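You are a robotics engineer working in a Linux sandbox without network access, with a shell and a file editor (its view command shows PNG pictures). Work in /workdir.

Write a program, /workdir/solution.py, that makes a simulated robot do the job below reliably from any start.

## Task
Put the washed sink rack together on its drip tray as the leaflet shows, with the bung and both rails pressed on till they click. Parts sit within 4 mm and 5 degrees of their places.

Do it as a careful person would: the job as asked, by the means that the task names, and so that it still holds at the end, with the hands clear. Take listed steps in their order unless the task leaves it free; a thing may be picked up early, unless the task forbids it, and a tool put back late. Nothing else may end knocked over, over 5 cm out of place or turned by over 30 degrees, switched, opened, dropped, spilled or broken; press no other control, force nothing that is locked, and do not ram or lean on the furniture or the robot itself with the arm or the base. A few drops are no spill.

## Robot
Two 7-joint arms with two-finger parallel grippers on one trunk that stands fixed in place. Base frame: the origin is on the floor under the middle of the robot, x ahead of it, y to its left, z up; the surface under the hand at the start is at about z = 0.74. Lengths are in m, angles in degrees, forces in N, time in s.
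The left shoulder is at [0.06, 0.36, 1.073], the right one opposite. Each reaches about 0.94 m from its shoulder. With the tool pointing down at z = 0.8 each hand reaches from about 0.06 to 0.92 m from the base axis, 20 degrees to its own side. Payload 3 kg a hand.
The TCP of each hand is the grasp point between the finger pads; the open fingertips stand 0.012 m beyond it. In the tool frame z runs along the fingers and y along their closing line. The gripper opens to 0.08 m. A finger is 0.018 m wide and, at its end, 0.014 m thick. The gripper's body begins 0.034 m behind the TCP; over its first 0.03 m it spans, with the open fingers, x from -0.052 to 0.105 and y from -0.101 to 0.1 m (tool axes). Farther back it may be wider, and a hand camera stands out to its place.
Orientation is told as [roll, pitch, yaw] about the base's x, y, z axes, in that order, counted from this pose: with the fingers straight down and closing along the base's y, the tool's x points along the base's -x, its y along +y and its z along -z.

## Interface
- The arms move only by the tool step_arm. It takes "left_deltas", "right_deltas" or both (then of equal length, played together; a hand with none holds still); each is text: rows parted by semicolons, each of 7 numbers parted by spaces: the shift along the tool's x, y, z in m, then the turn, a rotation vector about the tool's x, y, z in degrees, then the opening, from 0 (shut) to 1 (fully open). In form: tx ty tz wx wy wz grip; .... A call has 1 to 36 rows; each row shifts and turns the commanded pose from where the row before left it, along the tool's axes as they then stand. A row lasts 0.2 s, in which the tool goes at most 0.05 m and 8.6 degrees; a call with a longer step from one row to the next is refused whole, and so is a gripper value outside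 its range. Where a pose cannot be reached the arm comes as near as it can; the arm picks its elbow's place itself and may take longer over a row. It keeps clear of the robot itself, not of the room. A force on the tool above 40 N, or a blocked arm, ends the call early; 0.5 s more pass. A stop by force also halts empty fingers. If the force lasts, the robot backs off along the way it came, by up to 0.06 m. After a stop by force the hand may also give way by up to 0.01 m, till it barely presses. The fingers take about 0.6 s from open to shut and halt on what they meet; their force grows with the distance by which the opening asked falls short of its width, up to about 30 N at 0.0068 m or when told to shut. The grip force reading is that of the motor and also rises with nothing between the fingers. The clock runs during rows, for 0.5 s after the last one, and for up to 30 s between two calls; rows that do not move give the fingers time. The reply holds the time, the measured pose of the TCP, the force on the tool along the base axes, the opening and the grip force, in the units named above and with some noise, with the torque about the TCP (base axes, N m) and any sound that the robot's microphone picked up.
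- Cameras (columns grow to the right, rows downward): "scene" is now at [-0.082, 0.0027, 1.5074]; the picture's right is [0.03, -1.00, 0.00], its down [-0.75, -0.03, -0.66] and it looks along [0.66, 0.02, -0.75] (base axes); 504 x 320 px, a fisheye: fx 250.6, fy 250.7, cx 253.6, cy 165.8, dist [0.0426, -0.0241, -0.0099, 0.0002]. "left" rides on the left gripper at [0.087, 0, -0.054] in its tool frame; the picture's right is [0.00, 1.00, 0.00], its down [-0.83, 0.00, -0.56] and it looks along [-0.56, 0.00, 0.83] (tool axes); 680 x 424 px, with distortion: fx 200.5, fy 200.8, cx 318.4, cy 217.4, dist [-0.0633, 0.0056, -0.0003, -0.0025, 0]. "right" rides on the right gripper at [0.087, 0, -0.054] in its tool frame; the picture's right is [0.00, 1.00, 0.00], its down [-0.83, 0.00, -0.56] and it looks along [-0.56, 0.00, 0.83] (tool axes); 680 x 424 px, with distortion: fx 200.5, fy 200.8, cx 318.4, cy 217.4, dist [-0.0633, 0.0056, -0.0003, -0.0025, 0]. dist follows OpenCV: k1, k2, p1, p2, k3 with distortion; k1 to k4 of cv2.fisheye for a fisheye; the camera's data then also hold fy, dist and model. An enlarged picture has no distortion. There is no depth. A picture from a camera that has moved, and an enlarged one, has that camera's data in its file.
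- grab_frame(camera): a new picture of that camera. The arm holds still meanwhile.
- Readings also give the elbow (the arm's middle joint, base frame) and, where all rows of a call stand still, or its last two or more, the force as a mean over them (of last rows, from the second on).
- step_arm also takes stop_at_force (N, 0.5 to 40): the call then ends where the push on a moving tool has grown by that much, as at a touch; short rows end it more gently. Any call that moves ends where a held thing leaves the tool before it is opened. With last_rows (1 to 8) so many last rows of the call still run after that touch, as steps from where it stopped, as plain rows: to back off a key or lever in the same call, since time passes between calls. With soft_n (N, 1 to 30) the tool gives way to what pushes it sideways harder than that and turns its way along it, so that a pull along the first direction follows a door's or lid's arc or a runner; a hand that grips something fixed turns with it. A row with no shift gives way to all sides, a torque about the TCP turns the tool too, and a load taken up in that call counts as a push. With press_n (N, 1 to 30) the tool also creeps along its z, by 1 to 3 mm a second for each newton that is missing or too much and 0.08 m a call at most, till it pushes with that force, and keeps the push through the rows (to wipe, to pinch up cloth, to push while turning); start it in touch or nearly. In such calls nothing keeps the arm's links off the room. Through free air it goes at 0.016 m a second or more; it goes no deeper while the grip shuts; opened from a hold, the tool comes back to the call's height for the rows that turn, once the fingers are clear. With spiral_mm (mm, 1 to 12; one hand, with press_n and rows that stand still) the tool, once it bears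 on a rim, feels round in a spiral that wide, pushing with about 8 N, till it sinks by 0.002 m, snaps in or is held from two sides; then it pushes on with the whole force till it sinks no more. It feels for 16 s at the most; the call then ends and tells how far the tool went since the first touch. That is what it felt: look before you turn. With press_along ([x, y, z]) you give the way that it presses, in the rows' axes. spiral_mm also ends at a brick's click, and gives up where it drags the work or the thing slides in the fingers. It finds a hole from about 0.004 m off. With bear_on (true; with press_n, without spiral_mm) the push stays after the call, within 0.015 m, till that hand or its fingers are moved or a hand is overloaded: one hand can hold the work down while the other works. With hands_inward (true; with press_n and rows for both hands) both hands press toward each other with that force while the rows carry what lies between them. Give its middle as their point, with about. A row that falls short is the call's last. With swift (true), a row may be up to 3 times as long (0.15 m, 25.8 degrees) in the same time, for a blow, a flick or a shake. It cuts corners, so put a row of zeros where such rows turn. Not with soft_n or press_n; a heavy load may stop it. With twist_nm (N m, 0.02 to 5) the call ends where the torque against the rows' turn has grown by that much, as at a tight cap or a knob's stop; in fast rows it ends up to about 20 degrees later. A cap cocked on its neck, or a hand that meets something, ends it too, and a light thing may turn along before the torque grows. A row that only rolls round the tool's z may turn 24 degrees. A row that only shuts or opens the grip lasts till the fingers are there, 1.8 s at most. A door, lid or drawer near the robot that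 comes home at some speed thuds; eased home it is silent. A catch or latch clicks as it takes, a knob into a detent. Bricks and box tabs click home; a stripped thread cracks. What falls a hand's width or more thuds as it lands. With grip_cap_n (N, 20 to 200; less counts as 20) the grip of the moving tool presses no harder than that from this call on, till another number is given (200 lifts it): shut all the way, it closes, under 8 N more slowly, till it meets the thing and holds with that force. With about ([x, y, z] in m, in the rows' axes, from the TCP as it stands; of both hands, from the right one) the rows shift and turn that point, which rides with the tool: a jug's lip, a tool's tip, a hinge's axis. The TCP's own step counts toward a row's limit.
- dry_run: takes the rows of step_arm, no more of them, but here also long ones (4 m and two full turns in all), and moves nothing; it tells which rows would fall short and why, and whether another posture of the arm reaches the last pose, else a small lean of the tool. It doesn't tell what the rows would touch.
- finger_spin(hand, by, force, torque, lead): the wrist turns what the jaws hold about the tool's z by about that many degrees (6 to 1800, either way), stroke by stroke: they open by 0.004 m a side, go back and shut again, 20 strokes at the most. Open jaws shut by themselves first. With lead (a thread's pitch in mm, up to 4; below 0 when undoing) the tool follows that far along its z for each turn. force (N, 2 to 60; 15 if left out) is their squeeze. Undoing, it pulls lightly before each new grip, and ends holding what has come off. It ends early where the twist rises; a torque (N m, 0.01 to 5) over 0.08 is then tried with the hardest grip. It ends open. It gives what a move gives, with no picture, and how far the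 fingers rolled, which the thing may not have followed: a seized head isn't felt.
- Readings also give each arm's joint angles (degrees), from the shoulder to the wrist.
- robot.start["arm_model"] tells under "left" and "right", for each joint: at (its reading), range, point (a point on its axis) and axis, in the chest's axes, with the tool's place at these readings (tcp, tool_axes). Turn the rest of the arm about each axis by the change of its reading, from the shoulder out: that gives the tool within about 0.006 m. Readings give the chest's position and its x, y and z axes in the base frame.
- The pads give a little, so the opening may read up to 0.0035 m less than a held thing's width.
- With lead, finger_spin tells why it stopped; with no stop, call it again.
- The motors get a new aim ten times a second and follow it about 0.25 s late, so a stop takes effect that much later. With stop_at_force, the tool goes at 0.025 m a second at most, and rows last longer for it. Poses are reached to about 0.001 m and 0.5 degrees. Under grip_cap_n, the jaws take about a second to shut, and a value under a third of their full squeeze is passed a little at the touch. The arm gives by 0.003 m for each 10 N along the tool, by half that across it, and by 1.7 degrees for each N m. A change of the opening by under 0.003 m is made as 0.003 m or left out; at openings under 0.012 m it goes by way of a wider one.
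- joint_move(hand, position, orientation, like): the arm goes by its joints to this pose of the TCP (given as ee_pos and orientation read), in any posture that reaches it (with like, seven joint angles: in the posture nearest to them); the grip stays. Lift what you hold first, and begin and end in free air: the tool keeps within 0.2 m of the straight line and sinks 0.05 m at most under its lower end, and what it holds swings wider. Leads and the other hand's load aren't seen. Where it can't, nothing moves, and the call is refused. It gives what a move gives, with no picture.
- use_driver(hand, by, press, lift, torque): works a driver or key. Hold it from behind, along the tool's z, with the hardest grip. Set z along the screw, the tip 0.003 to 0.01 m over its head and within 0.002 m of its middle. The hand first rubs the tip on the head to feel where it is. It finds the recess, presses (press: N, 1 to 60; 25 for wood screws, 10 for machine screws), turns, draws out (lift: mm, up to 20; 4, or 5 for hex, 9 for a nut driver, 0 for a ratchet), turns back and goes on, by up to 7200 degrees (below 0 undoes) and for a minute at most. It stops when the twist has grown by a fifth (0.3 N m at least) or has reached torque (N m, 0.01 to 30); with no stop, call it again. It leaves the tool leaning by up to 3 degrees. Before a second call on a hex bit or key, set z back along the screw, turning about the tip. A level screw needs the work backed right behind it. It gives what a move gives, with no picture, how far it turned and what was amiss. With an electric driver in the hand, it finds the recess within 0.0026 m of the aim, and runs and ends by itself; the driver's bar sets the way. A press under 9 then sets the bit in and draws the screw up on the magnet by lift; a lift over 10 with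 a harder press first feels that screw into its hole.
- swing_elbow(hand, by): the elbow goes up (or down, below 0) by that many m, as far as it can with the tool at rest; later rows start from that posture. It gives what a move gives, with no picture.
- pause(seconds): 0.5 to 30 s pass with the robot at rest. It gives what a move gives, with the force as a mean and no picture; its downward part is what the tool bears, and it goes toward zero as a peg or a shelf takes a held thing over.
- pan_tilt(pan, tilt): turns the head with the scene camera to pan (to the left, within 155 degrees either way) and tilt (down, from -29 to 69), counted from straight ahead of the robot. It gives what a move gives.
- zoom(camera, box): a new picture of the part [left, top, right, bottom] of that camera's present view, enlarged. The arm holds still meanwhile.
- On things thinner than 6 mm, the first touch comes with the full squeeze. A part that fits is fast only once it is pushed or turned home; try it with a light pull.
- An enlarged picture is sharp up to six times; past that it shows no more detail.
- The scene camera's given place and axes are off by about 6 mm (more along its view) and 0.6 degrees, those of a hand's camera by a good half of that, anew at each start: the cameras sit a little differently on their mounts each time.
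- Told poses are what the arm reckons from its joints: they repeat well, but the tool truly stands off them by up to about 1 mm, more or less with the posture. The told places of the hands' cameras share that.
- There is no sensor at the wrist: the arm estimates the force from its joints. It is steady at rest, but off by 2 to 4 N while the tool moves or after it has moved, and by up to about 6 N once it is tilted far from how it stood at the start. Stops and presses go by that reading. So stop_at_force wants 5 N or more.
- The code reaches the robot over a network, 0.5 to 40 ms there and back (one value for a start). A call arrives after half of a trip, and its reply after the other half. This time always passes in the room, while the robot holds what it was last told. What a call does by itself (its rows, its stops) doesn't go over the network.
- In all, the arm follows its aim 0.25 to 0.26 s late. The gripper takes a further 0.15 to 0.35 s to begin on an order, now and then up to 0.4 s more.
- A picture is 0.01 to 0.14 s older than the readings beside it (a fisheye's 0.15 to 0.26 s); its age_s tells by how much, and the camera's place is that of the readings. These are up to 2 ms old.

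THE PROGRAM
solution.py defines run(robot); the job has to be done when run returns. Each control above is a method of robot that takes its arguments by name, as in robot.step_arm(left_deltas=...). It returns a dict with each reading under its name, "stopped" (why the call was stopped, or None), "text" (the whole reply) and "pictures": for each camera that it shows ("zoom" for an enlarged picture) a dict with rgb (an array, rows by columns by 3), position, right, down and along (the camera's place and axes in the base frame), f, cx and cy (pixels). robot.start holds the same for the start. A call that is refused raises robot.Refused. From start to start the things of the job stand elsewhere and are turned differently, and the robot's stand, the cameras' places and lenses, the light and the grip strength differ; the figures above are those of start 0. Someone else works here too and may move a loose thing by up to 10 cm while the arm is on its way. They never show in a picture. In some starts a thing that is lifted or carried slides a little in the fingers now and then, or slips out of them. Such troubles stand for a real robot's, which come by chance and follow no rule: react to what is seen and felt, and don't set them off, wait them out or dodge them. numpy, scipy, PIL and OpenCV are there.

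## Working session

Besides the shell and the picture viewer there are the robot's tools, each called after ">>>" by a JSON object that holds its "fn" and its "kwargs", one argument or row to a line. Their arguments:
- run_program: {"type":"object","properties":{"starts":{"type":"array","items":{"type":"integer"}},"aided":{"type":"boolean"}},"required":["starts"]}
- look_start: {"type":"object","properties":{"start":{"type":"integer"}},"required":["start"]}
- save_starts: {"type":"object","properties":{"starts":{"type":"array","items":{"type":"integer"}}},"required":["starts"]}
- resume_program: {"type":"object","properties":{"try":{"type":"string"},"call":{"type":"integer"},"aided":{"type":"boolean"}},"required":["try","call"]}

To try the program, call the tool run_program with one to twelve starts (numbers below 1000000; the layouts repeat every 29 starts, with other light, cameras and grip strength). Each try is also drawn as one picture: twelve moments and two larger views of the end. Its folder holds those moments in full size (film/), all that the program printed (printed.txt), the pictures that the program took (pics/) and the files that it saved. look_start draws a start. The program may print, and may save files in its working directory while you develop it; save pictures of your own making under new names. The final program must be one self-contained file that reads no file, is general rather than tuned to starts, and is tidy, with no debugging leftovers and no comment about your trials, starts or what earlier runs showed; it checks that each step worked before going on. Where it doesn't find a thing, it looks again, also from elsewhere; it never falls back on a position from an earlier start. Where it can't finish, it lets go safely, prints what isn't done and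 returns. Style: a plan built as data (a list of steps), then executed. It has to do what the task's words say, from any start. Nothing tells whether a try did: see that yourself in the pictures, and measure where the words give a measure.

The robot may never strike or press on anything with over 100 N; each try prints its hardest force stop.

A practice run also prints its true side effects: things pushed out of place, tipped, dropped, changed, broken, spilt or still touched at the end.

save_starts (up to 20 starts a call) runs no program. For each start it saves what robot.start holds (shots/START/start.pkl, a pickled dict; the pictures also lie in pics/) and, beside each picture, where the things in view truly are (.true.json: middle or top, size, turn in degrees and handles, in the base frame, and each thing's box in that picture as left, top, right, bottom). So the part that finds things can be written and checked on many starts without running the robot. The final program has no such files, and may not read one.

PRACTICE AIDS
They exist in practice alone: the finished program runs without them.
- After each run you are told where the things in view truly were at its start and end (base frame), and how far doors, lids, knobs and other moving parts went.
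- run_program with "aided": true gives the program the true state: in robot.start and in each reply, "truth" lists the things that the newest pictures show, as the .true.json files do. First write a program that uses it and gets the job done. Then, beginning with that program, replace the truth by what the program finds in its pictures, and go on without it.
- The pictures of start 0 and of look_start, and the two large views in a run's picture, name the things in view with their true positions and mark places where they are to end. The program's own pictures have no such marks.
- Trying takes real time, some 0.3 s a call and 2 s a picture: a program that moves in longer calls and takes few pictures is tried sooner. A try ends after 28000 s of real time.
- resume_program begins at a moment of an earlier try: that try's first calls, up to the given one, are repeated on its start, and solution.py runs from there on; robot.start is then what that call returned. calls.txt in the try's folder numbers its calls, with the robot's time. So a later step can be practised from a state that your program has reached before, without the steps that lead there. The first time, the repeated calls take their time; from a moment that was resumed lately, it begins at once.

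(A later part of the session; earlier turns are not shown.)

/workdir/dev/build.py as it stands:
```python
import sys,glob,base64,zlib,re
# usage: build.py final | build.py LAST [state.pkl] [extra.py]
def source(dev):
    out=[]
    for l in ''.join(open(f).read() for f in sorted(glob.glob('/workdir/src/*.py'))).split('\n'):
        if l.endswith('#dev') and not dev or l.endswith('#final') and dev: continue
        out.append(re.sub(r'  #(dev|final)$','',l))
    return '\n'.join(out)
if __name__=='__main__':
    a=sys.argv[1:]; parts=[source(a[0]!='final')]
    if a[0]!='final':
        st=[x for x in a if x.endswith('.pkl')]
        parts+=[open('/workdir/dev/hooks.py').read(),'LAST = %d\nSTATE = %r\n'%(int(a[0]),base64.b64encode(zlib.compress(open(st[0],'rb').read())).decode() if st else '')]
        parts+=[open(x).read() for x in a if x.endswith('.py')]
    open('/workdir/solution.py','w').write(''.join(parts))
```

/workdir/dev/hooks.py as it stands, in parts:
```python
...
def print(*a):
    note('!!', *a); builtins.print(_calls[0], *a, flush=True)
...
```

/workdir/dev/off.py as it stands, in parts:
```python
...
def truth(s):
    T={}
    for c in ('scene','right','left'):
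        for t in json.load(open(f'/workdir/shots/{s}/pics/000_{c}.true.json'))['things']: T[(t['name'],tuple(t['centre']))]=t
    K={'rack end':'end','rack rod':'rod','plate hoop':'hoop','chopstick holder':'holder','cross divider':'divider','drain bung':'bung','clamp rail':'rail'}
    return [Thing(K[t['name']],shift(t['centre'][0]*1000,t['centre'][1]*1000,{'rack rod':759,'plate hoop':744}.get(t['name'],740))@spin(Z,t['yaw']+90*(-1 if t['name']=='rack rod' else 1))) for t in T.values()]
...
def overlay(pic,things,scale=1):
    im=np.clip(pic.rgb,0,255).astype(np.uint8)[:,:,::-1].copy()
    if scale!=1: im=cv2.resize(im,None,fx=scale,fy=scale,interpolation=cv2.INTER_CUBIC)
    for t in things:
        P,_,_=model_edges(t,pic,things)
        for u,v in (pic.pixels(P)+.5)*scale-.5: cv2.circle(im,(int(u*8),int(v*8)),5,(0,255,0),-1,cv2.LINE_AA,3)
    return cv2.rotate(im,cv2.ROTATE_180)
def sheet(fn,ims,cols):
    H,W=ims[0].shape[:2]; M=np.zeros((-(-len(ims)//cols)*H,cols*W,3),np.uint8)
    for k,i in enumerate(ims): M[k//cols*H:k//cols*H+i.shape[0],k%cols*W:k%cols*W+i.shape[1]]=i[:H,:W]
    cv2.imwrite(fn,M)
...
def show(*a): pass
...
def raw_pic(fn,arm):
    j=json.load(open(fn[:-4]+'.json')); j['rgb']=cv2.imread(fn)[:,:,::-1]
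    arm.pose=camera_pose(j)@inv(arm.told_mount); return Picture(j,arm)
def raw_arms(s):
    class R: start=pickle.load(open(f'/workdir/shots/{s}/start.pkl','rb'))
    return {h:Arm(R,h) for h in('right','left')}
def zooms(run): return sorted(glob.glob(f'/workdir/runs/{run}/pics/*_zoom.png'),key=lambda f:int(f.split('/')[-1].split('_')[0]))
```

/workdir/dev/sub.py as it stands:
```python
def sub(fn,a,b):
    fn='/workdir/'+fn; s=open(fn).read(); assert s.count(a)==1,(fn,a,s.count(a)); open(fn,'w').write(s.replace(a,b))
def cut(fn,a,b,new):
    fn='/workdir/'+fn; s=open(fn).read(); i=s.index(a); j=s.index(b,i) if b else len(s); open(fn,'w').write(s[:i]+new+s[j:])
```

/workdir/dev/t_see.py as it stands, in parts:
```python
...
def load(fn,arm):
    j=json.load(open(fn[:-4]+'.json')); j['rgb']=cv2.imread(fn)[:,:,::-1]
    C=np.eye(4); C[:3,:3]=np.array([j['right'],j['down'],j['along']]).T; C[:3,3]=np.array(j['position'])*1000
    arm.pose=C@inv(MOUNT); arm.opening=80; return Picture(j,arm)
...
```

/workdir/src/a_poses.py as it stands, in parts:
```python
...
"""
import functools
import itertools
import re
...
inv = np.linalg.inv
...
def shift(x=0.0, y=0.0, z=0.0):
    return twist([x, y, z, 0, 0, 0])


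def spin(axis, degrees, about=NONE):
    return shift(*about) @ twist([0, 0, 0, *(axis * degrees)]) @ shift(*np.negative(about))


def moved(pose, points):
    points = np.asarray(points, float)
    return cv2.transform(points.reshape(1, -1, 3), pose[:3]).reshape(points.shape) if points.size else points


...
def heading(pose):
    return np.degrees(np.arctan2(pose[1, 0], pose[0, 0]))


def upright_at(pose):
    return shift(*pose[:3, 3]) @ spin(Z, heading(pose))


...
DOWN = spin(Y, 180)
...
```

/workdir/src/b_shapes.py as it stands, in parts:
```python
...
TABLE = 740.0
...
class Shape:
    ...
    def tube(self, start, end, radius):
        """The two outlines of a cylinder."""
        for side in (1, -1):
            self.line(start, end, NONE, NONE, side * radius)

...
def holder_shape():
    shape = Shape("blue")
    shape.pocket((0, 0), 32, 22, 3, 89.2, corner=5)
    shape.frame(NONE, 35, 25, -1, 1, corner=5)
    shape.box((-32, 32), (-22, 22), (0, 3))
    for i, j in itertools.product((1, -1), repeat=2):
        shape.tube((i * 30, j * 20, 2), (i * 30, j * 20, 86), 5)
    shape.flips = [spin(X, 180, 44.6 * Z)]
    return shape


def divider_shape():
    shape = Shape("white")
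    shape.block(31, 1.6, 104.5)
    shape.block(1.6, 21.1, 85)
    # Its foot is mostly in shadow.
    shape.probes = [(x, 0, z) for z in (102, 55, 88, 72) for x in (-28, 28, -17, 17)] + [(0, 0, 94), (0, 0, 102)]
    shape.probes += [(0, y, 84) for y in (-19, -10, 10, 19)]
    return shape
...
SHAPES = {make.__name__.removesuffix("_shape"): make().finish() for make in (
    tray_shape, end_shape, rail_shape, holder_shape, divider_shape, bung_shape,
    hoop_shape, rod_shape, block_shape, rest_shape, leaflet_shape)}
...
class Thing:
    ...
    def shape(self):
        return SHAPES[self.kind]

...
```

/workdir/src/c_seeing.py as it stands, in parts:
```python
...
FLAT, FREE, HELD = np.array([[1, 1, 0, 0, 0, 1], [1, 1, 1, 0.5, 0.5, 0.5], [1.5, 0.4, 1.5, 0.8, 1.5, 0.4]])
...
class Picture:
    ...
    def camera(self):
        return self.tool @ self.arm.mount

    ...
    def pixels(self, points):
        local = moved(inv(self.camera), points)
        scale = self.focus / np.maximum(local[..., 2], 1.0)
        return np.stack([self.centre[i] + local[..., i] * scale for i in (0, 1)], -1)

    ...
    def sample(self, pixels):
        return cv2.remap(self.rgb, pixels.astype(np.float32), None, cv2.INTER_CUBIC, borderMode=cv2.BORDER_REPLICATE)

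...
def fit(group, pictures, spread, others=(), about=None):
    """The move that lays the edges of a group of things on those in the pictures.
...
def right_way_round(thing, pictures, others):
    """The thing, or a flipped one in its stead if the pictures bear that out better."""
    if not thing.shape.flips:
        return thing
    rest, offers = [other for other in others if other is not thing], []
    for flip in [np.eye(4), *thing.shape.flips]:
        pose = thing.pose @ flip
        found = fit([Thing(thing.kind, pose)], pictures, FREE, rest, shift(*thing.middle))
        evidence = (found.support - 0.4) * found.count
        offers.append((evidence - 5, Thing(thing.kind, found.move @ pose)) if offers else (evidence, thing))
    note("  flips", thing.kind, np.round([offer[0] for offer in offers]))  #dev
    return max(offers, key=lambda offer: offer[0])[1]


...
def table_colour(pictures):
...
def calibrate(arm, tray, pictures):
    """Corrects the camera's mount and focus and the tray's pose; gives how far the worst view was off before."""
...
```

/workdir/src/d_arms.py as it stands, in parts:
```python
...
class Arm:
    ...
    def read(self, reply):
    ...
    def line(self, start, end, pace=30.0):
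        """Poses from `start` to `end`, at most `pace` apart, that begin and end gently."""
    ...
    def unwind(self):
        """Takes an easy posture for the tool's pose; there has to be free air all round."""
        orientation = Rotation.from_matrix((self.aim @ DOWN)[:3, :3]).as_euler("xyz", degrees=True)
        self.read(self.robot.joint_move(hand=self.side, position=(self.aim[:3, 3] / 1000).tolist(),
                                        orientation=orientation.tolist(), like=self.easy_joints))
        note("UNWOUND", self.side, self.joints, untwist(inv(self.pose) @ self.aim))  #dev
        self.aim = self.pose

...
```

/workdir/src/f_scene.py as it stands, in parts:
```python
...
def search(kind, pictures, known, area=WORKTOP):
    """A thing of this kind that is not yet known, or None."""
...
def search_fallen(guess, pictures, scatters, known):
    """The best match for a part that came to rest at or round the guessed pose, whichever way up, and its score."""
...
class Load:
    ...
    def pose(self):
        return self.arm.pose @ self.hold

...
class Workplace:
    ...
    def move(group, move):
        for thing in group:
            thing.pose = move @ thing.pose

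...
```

```bash
cd /workdir && cat > /tmp/t7022.py <<'E'
exec(open('/workdir/dev/off.py').read())
run='079_start7022'
arms=raw_arms(7022); Zs=zooms(run)
pics={'right':[raw_pic(f,arms['right']) for f in Zs[:6]],'left':[raw_pic(f,arms['left']) for f in Zs[6:10]]}
for h,arm in arms.items():
    arm.table_colour=table_colour(pics[h])
    for p in pics[h]:
        tray=search('tray',[p],[])
        if tray:
            tray.pose = shift(z=TABLE - tray.pose[2, 3]) @ upright_at(tray.pose)
            if any(calibrate(arm,tray,pics[h])<1.5 for _ in range(4)): break
    print(h,tray.pose[:3,3])
pickle.dump({h:(a.mount,a.zoom,a.table_colour) for h,a in arms.items()},open('/tmp/cal7022.pkl','wb'))
def P(n,h): return raw_pic(f'/workdir/runs/{run}/pics/{n}_zoom.png',arms[h])
wide=[P(n,'right') for n in (498,500,502)]; close=[P(n,'right') for n in (504,506,508)]
for k in range(3):
    rough,s=search_fallen(Thing('holder',shift(640,-120,740)),wide,np.geomspace(25,110,14),[tray])
    print('rough',rough.middle,rough.pose[:3,2],s)
    th,s=search_fallen(rough,close,(3,5,8,12),[tray])
    print('pinned',th.middle,th.pose[:3,2],th.pose[:3,0],s)
pickle.dump(th.pose,open('/tmp/h7022.pkl','wb'))
for flip in (np.eye(4),th.shape.flips[0]):
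    t=Thing('holder',th.pose@flip)
    print('open end',t.pose[:3,2],[(round(f.support,2),f.count) for f in (fit([t],[p],FREE,[tray],shift(*t.middle)) for p in close+[P(n,'left') for n in (513,515,516)])])
sheet('/tmp/m.png',[overlay(p,[Thing('holder',th.pose@flip)]) for flip in (np.eye(4),th.shape.flips[0]) for p in close],3)
E
time python3 /tmp/t7022.py 2>&1 | tail -30
```

```text
search tray [774.82  96.6  744.01] 0 1.33 0.85 1012
right [774.25  98.71 740.  ]
search tray [779.74 101.62 737.86] 0 1.15 0.7 1012
left [775.62 100.09 740.  ]
  fallen holder [ 632.98 -127.43  774.93] [ 1.   -0.    0.01] [38. 37. 35. 34. 28. 29.] 0.42779414912298713
  flips holder [17. 28.]
rough [ 632.69 -127.39  774.24] [-0.97  0.23  0.  ] 0.3769508053734465
  fallen holder [ 632.44 -127.05  775.02] [-1.    0.    0.01] [58. 57. 56. 47. 55. 51.] 0.6027857527185312
  flips holder [85. 76.]
pinned [ 632.44 -127.05  775.02] [ 0.97 -0.23  0.01] [ 0.01  0.   -1.  ] 0.5762289332971902
  fallen holder [ 632.9  -127.47  774.9 ] [ 1. -0.  0.] [37. 37. 34. 32. 29. 25.] 0.41508663174767996
  flips holder [16. 26.]
rough [ 632.66 -127.4   774.16] [-0.97  0.24  0.  ] 0.37463697545941504
  fallen holder [ 632.45 -127.05  775.02] [-1.    0.    0.01] [49. 57. 55. 55. 55. 55.] 0.6015051618457984
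  flips holder [85. 75.]
pinned [ 632.45 -127.05  775.02] [ 0.97 -0.23  0.01] [ 0.01  0.   -1.  ] 0.571176692390164
  fallen holder [ 632.89 -127.51  774.92] [-1.    0.    0.01] [37. 37. 34. 34. 27. 23.] 0.4113712658556903
  flips holder [15. 27.]
rough [ 632.67 -127.42  774.13] [-0.97  0.24  0.  ] 0.373603706029776
  fallen holder [ 632.34 -127.01  775.07] [-1. -0. -0.] [51. 49. 55. 55. 55. 54.] 0.589857535729983
  flips holder [79. 78.]
pinned [ 632.34 -127.01  775.07] [-0.97  0.23 -0.  ] [ 0.  0. -1.] 0.5549951366504726
open end [-0.97  0.23 -0.  ] [(np.float64(0.59), 130), (np.float64(0.55), 134), (np.float64(0.74), 123), (np.float64(0.71), 123), (np.float64(0.58), 208), (np.float64(0.65), 221)]
open end [ 0.97 -0.23  0.  ] [(np.float64(0.58), 159), (np.float64(0.53), 130), (np.float64(0.86), 95), (np.float64(0.8), 95), (np.float64(0.8), 122), (np.float64(0.72), 135)]
real	0m44.732s
user	0m44.713s
sys	0m1.292s
```

View /tmp/m.png

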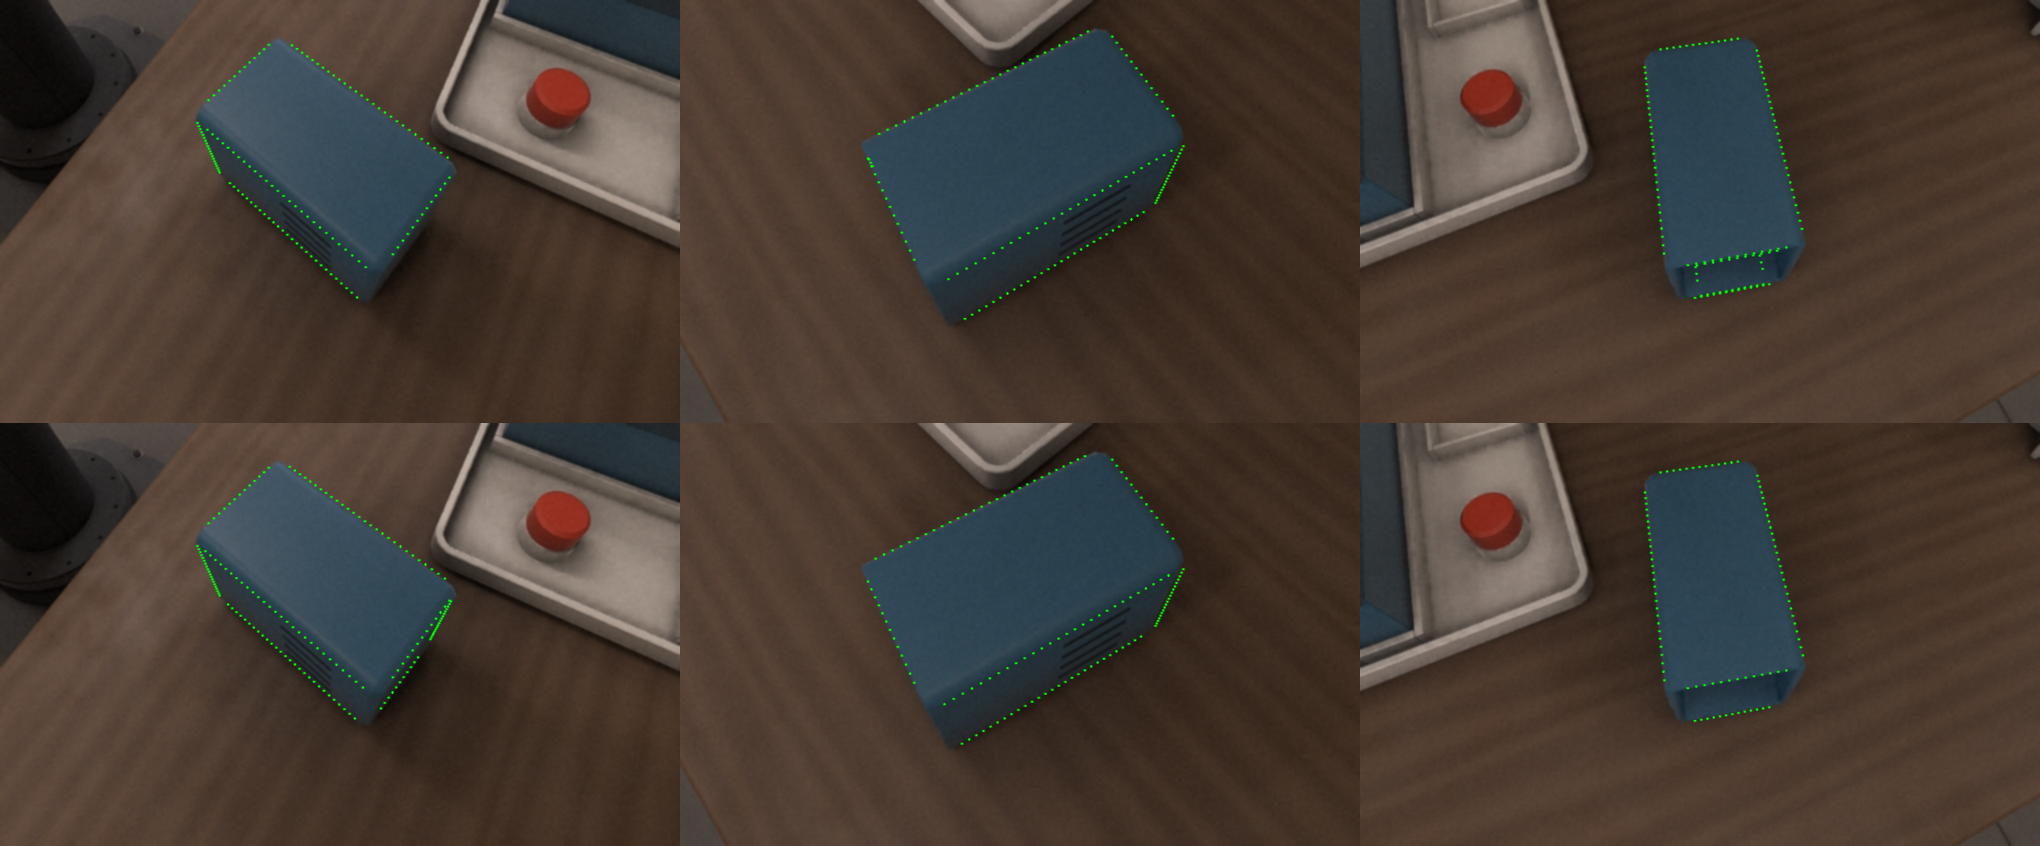

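```bash
cd /workdir && cat > /tmp/t2.py <<'E'
exec(open('/workdir/dev/off.py').read())
run='079_start7022'
arms=raw_arms(7022); cal=pickle.load(open('/tmp/cal7022.pkl','rb'))
for h,a in arms.items(): a.mount,a.zoom,a.table_colour=cal[h]
def P(n,h): return raw_pic(f'/workdir/runs/{run}/pics/{n}_zoom.png',arms[h])
th=Thing('holder',pickle.load(open('/tmp/h7022.pkl','rb')))
ims=[]
def rect(p,t):
    f=fit([t],[p],0.5*FREE,[],shift(*t.middle)); pose=f.move@t.pose
    eye=moved(inv(pose),p.camera[:3,3]); s=np.sign(eye[1]); print(eye,f.support)
    xs=np.arange(-40,40,.2); zs=np.arange(95,-5,-.2)
    g=np.stack([*np.meshgrid(xs,zs)],-1); pts=np.stack([g[...,0],np.full(g.shape[:2],25*s),g[...,1]],-1)
    im=p.sample(p.pixels(moved(pose,pts.reshape(-1,3))).reshape(len(zs),len(xs),2))
    g=im.mean(2); 
    band=g[(zs>20)&(zs<40)].mean(0); band=band-cv2.GaussianBlur(band[None],(0,0),25)[0]
    idx=[i for i in range(60,340) if band[i]==band[max(i-15,0):i+15].min() and band[i]<-1.5]
    for i in idx:
        half=band[i]/2; a=b=i
        while band[a]<half: a-=1
        while band[b]<half: b+=1
        col=g[:,i-2:i+3].mean(1)-(g[:,i-22:i-17].mean(1)+g[:,i+18:i+23].mean(1))/2
        on=zs[(col<col[(zs>20)&(zs<40)].mean()/2)&(zs>3)&(zs<85)]
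        print('  slot',round(xs[a],1),round(xs[b],1),on.min().round(1),on.max().round(1))
    ims.append(np.clip(im*2.2,0,255).astype(np.uint8)[:,:,::-1])
for n in (504,506): rect(P(n,'right'),th)
up=Thing('holder',shift(594,-269,740)@spin(Z,-116+90))
for f in zooms(run):
    n=int(f.split('/')[-1][:3])
    if 470<n<495:
        print(n); p=P(n,'right'); 
        fo=fit([up],[p],2*FLAT)
        if fo.support>.5 and fo.count>80: rect(p,Thing('holder',fo.move@up.pose))
for f in zooms(run)[:6]:
    p=raw_pic(f,arms['right']); fo=fit([up],[p],2*FLAT)
    if fo.support>.5 and fo.count>80: print(f); rect(p,Thing('holder',fo.move@up.pose))
sheet('/tmp/m.png',ims[:8],4)
E
time python3 /tmp/t2.py 2>&1 | tail -60
```

```text
[-221.7    63.69  -10.11] 0.5758217535765578
  slot -18.4 -14.4 19.8 45.0
  slot -6.2 -2.4 19.8 45.2
  slot 5.8 9.8 20.0 45.0
  slot 17.6 22.0 19.8 45.2
[-221.6    74.12   85.47] 0.5534479589337549
  slot -18.4 -15.0 18.6 43.8
  slot -6.4 -3.0 18.6 43.8
  slot 5.8 9.2 18.8 44.0
  slot 17.6 21.4 18.8 44.0
473
476
[ -1.28 -84.24 256.02] 0.586149455788302
  slot -19.4 -16.6 18.6 44.2
  slot -7.2 -4.4 18.8 44.2
  slot 4.8 7.6 18.0 43.8
  slot 17.0 19.8 19.2 43.0
478
480
482
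484
486
487
[ -35.56 -137.86  179.2 ] 0.5061619010099702
  slot -29.4 -24.0 22.8 73.4
493
/workdir/runs/079_start7022/pics/009_zoom.png
[176.61 -40.08 280.82] 0.6172307791252662
/workdir/runs/079_start7022/pics/011_zoom.png
[ 22.53  46.3  309.47] 0.7831512385825801
  slot -19.8 -16.6 15.4 42.4
  slot -7.4 -4.4 13.0 43.4
  slot 4.8 7.6 13.2 44.6
  slot 16.8 19.8 11.0 44.4
/workdir/runs/079_start7022/pics/014_zoom.png
[ 49.06 173.95 280.98] 0.6067301188975676
  slot -19.6 -16.8 18.6 43.2
  slot -7.6 -4.8 18.4 43.4
  slot 4.6 7.4 17.8 43.4
  slot 16.6 19.4 18.4 43.4
/workdir/runs/079_start7022/pics/016_zoom.png
[-166.54  358.64  269.08] 0.5687798526835656
  slot -19.2 -16.2 19.4 43.6
  slot -7.0 -4.2 19.0 44.0
  slot 5.0 7.8 19.0 44.0
  slot 17.0 20.0 19.2 44.2
real	0m3.841s
user	0m3.884s
sys	0m0.128s
```

View /tmp/m.png

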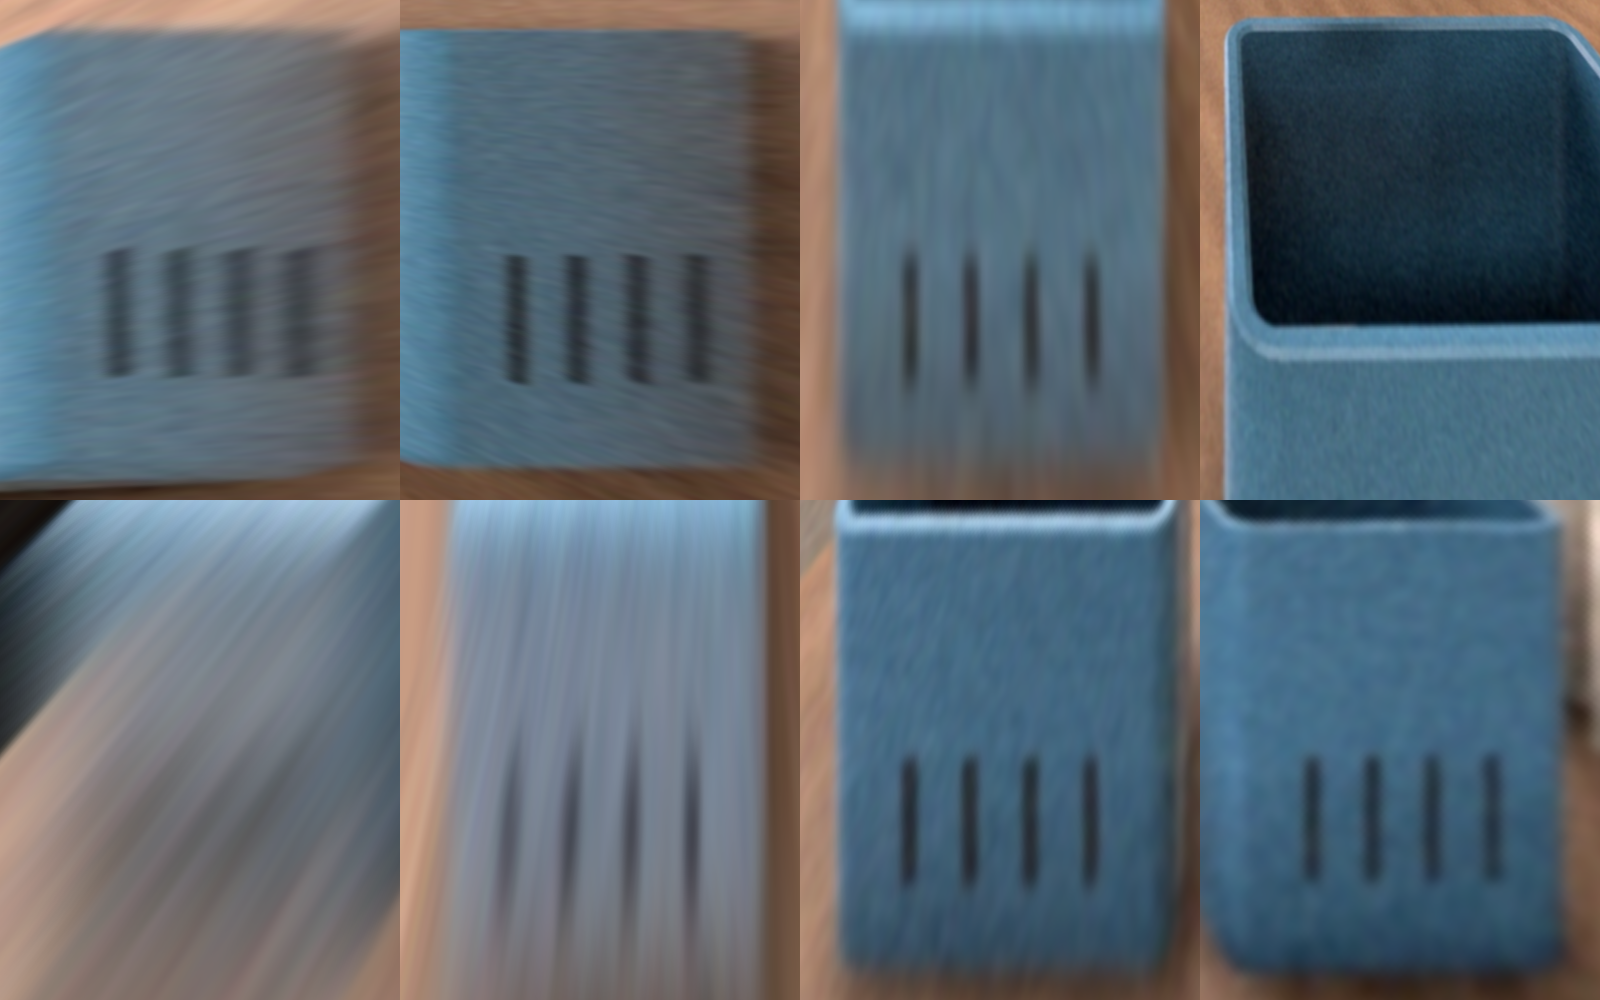

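```bash
cd /workdir && head -30 src/a_poses.py && python3 - <<'E'
exec(open('/workdir/dev/sub.py').read())
sub('src/b_shapes.py','''        shape.tube((i * 30, j * 20, 2), (i * 30, j * 20, 86), 5)
''','''        shape.tube((i * 30, j * 20, 2), (i * 30, j * 20, 86), 5)
        # The slots in its sides tell its foot from its mouth.
        for x in (4.6, 7.4, 16.6, 19.4):
            shape.line((i * x, j * 25, 19), (i * x, j * 25, 44), j * Y, j * Y)
''')
sub('src/d_arms.py','''        """Takes an easy posture for the tool's pose; there has to be free air all round."""
        orientation = Rotation.from_matrix((self.aim @ DOWN)[:3, :3]).as_euler("xyz", degrees=True)
        self.read(self.robot.joint_move(hand=self.side, position=(self.aim[:3, 3] / 1000).tolist(),
                                        orientation=orientation.tolist(), like=self.easy_joints))
''','''        """Takes an easy posture for the tool's pose, if there is a way to it; there has to be free air all round."""
        orientation = Rotation.from_matrix((self.aim @ DOWN)[:3, :3]).as_euler("xyz", degrees=True)
        with contextlib.suppress(self.robot.Refused):
            self.read(self.robot.joint_move(hand=self.side, position=(self.aim[:3, 3] / 1000).tolist(),
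                                            orientation=orientation.tolist(), like=self.easy_joints))
''')
sub('src/a_poses.py','import functools\n','import contextlib\nimport functools\n')
E
cat > /tmp/t3.py <<'E'
import sys
exec(open('/workdir/dev/off.py').read())
run=sys.argv[1]; s=int(run.split('start')[1])
def note(*a): pass
arms=raw_arms(s); Zs=zooms(run)
pics={'right':[raw_pic(f,arms['right']) for f in Zs[:6]],'left':[raw_pic(f,arms['left']) for f in Zs[6:10]]}
for h,arm in arms.items():
    arm.table_colour=table_colour(pics[h])
    for p in pics[h]:
        tray=search('tray',[p],[])
        if tray:
            tray.pose = shift(z=TABLE - tray.pose[2, 3]) @ upright_at(tray.pose)
            if any(calibrate(arm,tray,pics[h])<1.5 for _ in range(4)): break
allp=pics['right']+pics['left']
def note(*a):
    if a[0]=='search' and a[1]=='holder': print(run,*a)
known=[tray]; known+=[t for t in [search('leaflet',allp,known)] if t]
h=search('holder',allp,known)
T=[t for t in truth(s) if t.kind=='holder'][0]
print(run,'off',(h.pose-T.pose)[:3,3],(heading(h.pose)-heading(T.pose)+45)%90-45)
E
ls shots | tr '\n' ' ' | head -c 600; ls runs | tail -30 | tr '\n' ' '; nproc; (time python3 /tmp/t7022.py) 2>&1 | tail -22
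```

```text
"""Puts the sink rack together on its drip tray, in the leaflet's order.

Every part has a small solid model. The hand cameras find the parts by colour and
locate them by fitting the models' edges; a part is located once more in the fingers,
together with its seat, just before it goes in. Lengths are in mm, angles in degrees,
and a pose is a 4x4 matrix in the robot's base frame.
"""
import functools
import itertools
import re
from dataclasses import dataclass

import cv2
import numpy as np
from scipy.optimize import least_squares
from scipy.spatial import KDTree
from scipy.spatial.transform import Rotation

# ---------------------------------------------------------------------------- poses

X, Y, Z = np.eye(3)
NONE = np.zeros(3)
inv = np.linalg.inv
norm = np.linalg.norm


def twist(six):
    """The pose with this shift and rotation vector."""
    pose = np.eye(4)
    pose[:3, :3] = cv2.Rodrigues(np.radians(np.asarray(six[3:], float)))[0]
0 1 10 1001 1002 1003 1004 1005 1006 1007 1008 1009 1010 1011 1012 1013 1014 1015 1016 1017 1018 1019 1020 11 12 13 14 15 16 17 18 19 2 20021 20022 20023 20024 20025 20026 20027 20028 20029 20030 20031 20032 20033 20034 20035 20036 20037 20038 20039 20040 201 202 203 204 205 206 207 208 209 210 211 212 213 214 215 216 217 218 219 220 221 222 223 224 225 226 227 228 229 230 231 232 233 234 235 236 237 238 239 240 241 242 243 244 245 246 247 248 249 250 251 252 253 254 255 256 257 258 259 260 261 262 263 264 265 266 267 268 269 270 271 272 273 274 275 276 277 278 279 280 281 282 283 284 285 286 070_start7011 070_start7012 071_start7013 071_start7014 071_start7015 071_start7016 071_start7017 071_start7018 072_start7017 073_start7017 074_start7017 075_start7003 075_start7009 075_start7017 076_start7005 076_start7009 076_start7016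 077_start122 077_start123 077_start131 077_start7017 078_start7002 078_start7011 079_start7019 079_start7020 079_start7021 079_start7022 079_start7023 079_start7024 080_start7022 2
rough [ 632.65 -127.38  774.86] [-0.97  0.24  0.  ] 0.42205305445062224
  fallen holder [ 632.33 -127.04  775.06] [-1. -0. -0.] [67. 67. 53. 48. 48. 53.] 0.6470022183877264
  flips holder [130.  32.]
pinned [ 632.33 -127.04  775.06] [-0.97  0.23 -0.  ] [ 0.  0. -1.] 0.6740986003974464
  fallen holder [ 632.63 -127.38  774.82] [1. 0. 0.] [38. 38. 41. 42. 32. 31.] 0.5220607863613785
  flips holder [ 58. -20.]
rough [ 632.63 -127.38  774.82] [-0.97  0.23  0.  ] 0.41615137235348265
  fallen holder [ 632.33 -127.03  775.06] [-1. -0. -0.] [67. 67. 52. 50. 48. 52.] 0.6489178150158533
  flips holder [131.  32.]
pinned [ 632.33 -127.03  775.06] [-0.97  0.23 -0.  ] [ 0.  0. -1.] 0.6675362806854284
  fallen holder [ 632.63 -127.41  774.88] [1. 0. 0.] [38. 37. 42. 41. 31. 31.] 0.5223923642081755
  flips holder [ 59. -18.]
rough [ 632.63 -127.41  774.88] [-0.97  0.23  0.  ] 0.41633848577244853
  fallen holder [ 632.33 -127.04  775.06] [ 1.  0. -0.] [67. 67. 55. 53. 60. 45.] 0.6478597732651548
  flips holder [131.  32.]
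pinned [ 632.33 -127.04  775.06] [-0.97  0.23 -0.  ] [-0. -0.  1.] 0.667560165237321
open end [-0.97  0.23 -0.  ] [(np.float64(0.65), 195), (np.float64(0.62), 197), (np.float64(0.75), 123), (np.float64(0.72), 123), (np.float64(0.58), 208), (np.float64(0.64), 221)]
open end [ 0.97 -0.23  0.  ] [(np.float64(0.41), 223), (np.float64(0.39), 194), (np.float64(0.87), 95), (np.float64(0.8), 95), (np.float64(0.8), 122), (np.float64(0.73), 135)]

real	0m44.749s
user	0m44.860s
sys	0m1.294s
```

>>> {"fn": "save_starts", "kwargs": {
  "starts": [7013,7014,7015,7016,7017,7018,7019,7020,7021,7023,7024]
}}

```text
shots/7013: start.pkl, pics/000_scene.true.json, pics/000_right.true.json, pics/000_left.true.json
shots/7014: start.pkl, pics/000_scene.true.json, pics/000_right.true.json, pics/000_left.true.json
shots/7015: start.pkl, pics/000_scene.true.json, pics/000_right.true.json, pics/000_left.true.json
shots/7016: start.pkl, pics/000_scene.true.json, pics/000_right.true.json, pics/000_left.true.json
shots/7017: start.pkl, pics/000_scene.true.json, pics/000_right.true.json, pics/000_left.true.json
shots/7018: start.pkl, pics/000_scene.true.json, pics/000_right.true.json, pics/000_left.true.json
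shots/7019: start.pkl, pics/000_scene.true.json, pics/000_right.true.json, pics/000_left.true.json
shots/7020: start.pkl, pics/000_scene.true.json, pics/000_right.true.json, pics/000_left.true.json
shots/7021: start.pkl, pics/000_scene.true.json, pics/000_right.true.json, pics/000_left.true.json
shots/7023: start.pkl, pics/000_scene.true.json, pics/000_right.true.json, pics/000_left.true.json
shots/7024: start.pkl, pics/000_scene.true.json, pics/000_right.true.json, pics/000_left.true.json
```

```bash
cd /workdir && time (for r in 079_start7019 079_start7020 079_start7021 079_start7023 079_start7024 071_start7014; do echo $r; done | OMP_NUM_THREADS=1 xargs -P2 -n1 python3 /tmp/t3.py 2>&1 | tail -20); python3 dev/build.py final; awk 'length>120' solution.py; grep -c "note(\|show(\|open(" solution.py; python3 -c "import ast;ast.parse(open('solution.py').read())"; cp solution.py old/solution_final_c.py; cp -r src old/src_final_c; diff old/solution_final_b.py solution.py
```

```text
079_start7019 search holder [ 591.77 -251.39  740.  ] 157 0.95 0.45 1033
079_start7019 off [-1.23 -0.39  0.  ] 0.13522666606488087
079_start7020 search holder [ 698.93 -200.73  740.  ] 174 0.99 0.49 1298
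079_start7020 off [-0.07  1.27  0.  ] -0.23913228325028513
079_start7021 search holder [ 820.94 -262.82  740.  ] 174 1.02 0.52 1114
079_start7021 off [-0.06  0.18  0.  ] -0.15801697277748872
079_start7023 search holder [ 647.21 -266.72  740.  ] -1 1.1 0.6 1068
079_start7023 off [ 0.21 -0.72  0.  ] -0.08244864991701206
079_start7024 search holder [ 694.61 -263.09  740.  ] 170 0.96 0.46 1284
079_start7024 off [-1.39 -1.09  0.  ] 0.31527773510805446
071_start7014 search holder [ 660.25 -252.04  740.  ] -2 1.09 0.59 1125
071_start7014 off [ 0.25 -0.04  0.  ] -0.6218408268404474
0
7a8
> import contextlib
267a269,271
>         # The slots in its sides tell its foot from its mouth.
>         for x in (4.6, 7.4, 16.6, 19.4):
>             shape.line((i * x, j * 25, 19), (i * x, j * 25, 44), j * Y, j * Y)
1016c1020
<         """Takes an easy posture for the tool's pose; there has to be free air all round."""
---
>         """Takes an easy posture for the tool's pose, if there is a way to it; there has to be free air all round."""
1018,1019c1022,1024
<         self.read(self.robot.joint_move(hand=self.side, position=(self.aim[:3, 3] / 1000).tolist(),
<                                         orientation=orientation.tolist(), like=self.easy_joints))
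---
>         with contextlib.suppress(self.robot.Refused):
>             self.read(self.robot.joint_move(hand=self.side, position=(self.aim[:3, 3] / 1000).tolist(),
>                                             orientation=orientation.tolist(), like=self.easy_joints))
real	0m32.969s
user	1m1.441s
sys	0m1.264s
```

```bash
cd /workdir && sed -n 240,246p src/b_shapes.py && python3 - <<'E'
exec(open('/workdir/dev/sub.py').read())
sub('src/b_shapes.py','''        # The slots in its sides tell its foot from its mouth.
        for x in (4.6, 7.4, 16.6, 19.4):
            shape.line((i * x, j * 25, 19), (i * x, j * 25, 44), j * Y, j * Y)
    shape.flips = [spin(X, 180, 44.6 * Z)]
    return shape
''','''    shape.flips = [spin(X, 180, 44.6 * Z)]
    return shape


def slotted_holder_shape():
    """The holder with its slots: they are too fine to locate it by, but tell its foot from its mouth."""
    shape = holder_shape()
    for i, j, x in itertools.product((1, -1), (1, -1), (4.6, 7.4, 16.6, 19.4)):
        shape.line((i * x, j * 25, 19), (i * x, j * 25, 44), j * Y, j * Y)
    return shape
''')
sub('src/b_shapes.py','rail_shape, holder_shape, divider_shape','rail_shape, holder_shape, slotted_holder_shape, divider_shape')
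sub('src/c_seeing.py','''    for flip in [np.eye(4), *thing.shape.flips]:
        pose = thing.pose @ flip
        found = fit([Thing(thing.kind, pose)], pictures''','''    model = "slotted_holder" if thing.kind == "holder" else thing.kind
    for flip in [np.eye(4), *thing.shape.flips]:
        pose = thing.pose @ flip
        found = fit([Thing(model, pose)], pictures''')
E
sed -i 's/for k in range(3)/for k in range(1)/' /tmp/t7022.py; python3 /tmp/t7022.py 2>&1 | tail -8; python3 dev/build.py final; awk 'length>120' solution.py; grep -c "note(\|show(\|open(" solution.py; cp solution.py old/solution_final_c.py; rm -r old/src_final_c; cp -r src old/src_final_c; diff old/solution_final_b.py solution.py; python3 -c "exec(open('solution.py').read()); print(list(SHAPES))"
```

```text
SHAPES = {make.__name__.removesuffix("_shape"): make().finish() for make in (
    tray_shape, end_shape, rail_shape, holder_shape, divider_shape, bung_shape,
    hoop_shape, rod_shape, block_shape, rest_shape, leaflet_shape)}

FINGERTIPS = 12.0
  fallen holder [ 632.91 -127.45  774.91] [ 1. -0.  0.] [38. 38. 35. 34. 29. 28.] 0.42076305138830006
  flips holder [-8. 47.]
rough [ 632.67 -127.41  774.22] [-0.97  0.24  0.  ] 0.377678637206887
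  fallen holder [ 632.44 -127.05  775.03] [ 1.   -0.    0.01] [49. 54. 57. 55. 55. 52.] 0.6024998586251471
  flips holder [ 39. 127.]
pinned [ 632.4  -127.05  775.  ] [-0.97  0.23 -0.01] [-0.01 -0.    1.  ] 0.5659684398274845
open end [-0.97  0.23 -0.01] [(np.float64(0.56), 130), (np.float64(0.54), 135), (np.float64(0.75), 123), (np.float64(0.72), 123), (np.float64(0.58), 208), (np.float64(0.69), 221)]
open end [ 0.97 -0.23  0.01] [(np.float64(0.58), 159), (np.float64(0.54), 130), (np.float64(0.89), 95), (np.float64(0.81), 95), (np.float64(0.82), 122), (np.float64(0.71), 135)]
0
7a8
> import contextlib
271a273,280
> def slotted_holder_shape():
>     """The holder with its slots: they are too fine to locate it by, but tell its foot from its mouth."""
>     shape = holder_shape()
>     for i, j, x in itertools.product((1, -1), (1, -1), (4.6, 7.4, 16.6, 19.4)):
>         shape.line((i * x, j * 25, 19), (i * x, j * 25, 44), j * Y, j * Y)
>     return shape
> 
> 
352c361
<     tray_shape, end_shape, rail_shape, holder_shape, divider_shape, bung_shape,
---
>     tray_shape, end_shape, rail_shape, holder_shape, slotted_holder_shape, divider_shape, bung_shape,
662a672
>     model = "slotted_holder" if thing.kind == "holder" else thing.kind
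665c675
<         found = fit([Thing(thing.kind, pose)], pictures, FREE, rest, shift(*thing.middle))
---
>         found = fit([Thing(model, pose)], pictures, FREE, rest, shift(*thing.middle))
1016c1026
<         """Takes an easy posture for the tool's pose; there has to be free air all round."""
---
>         """Takes an easy posture for the tool's pose, if there is a way to it; there has to be free air all round."""
1018,1019c1028,1030
<         self.read(self.robot.joint_move(hand=self.side, position=(self.aim[:3, 3] / 1000).tolist(),
<                                         orientation=orientation.tolist(), like=self.easy_joints))
---
>         with contextlib.suppress(self.robot.Refused):
>             self.read(self.robot.joint_move(hand=self.side, position=(self.aim[:3, 3] / 1000).tolist(),
>                                             orientation=orientation.tolist(), like=self.easy_joints))
['tray', 'end', 'rail', 'holder', 'slotted_holder', 'divider', 'bung', 'hoop', 'rod', 'block', 'rest', 'leaflet']
```

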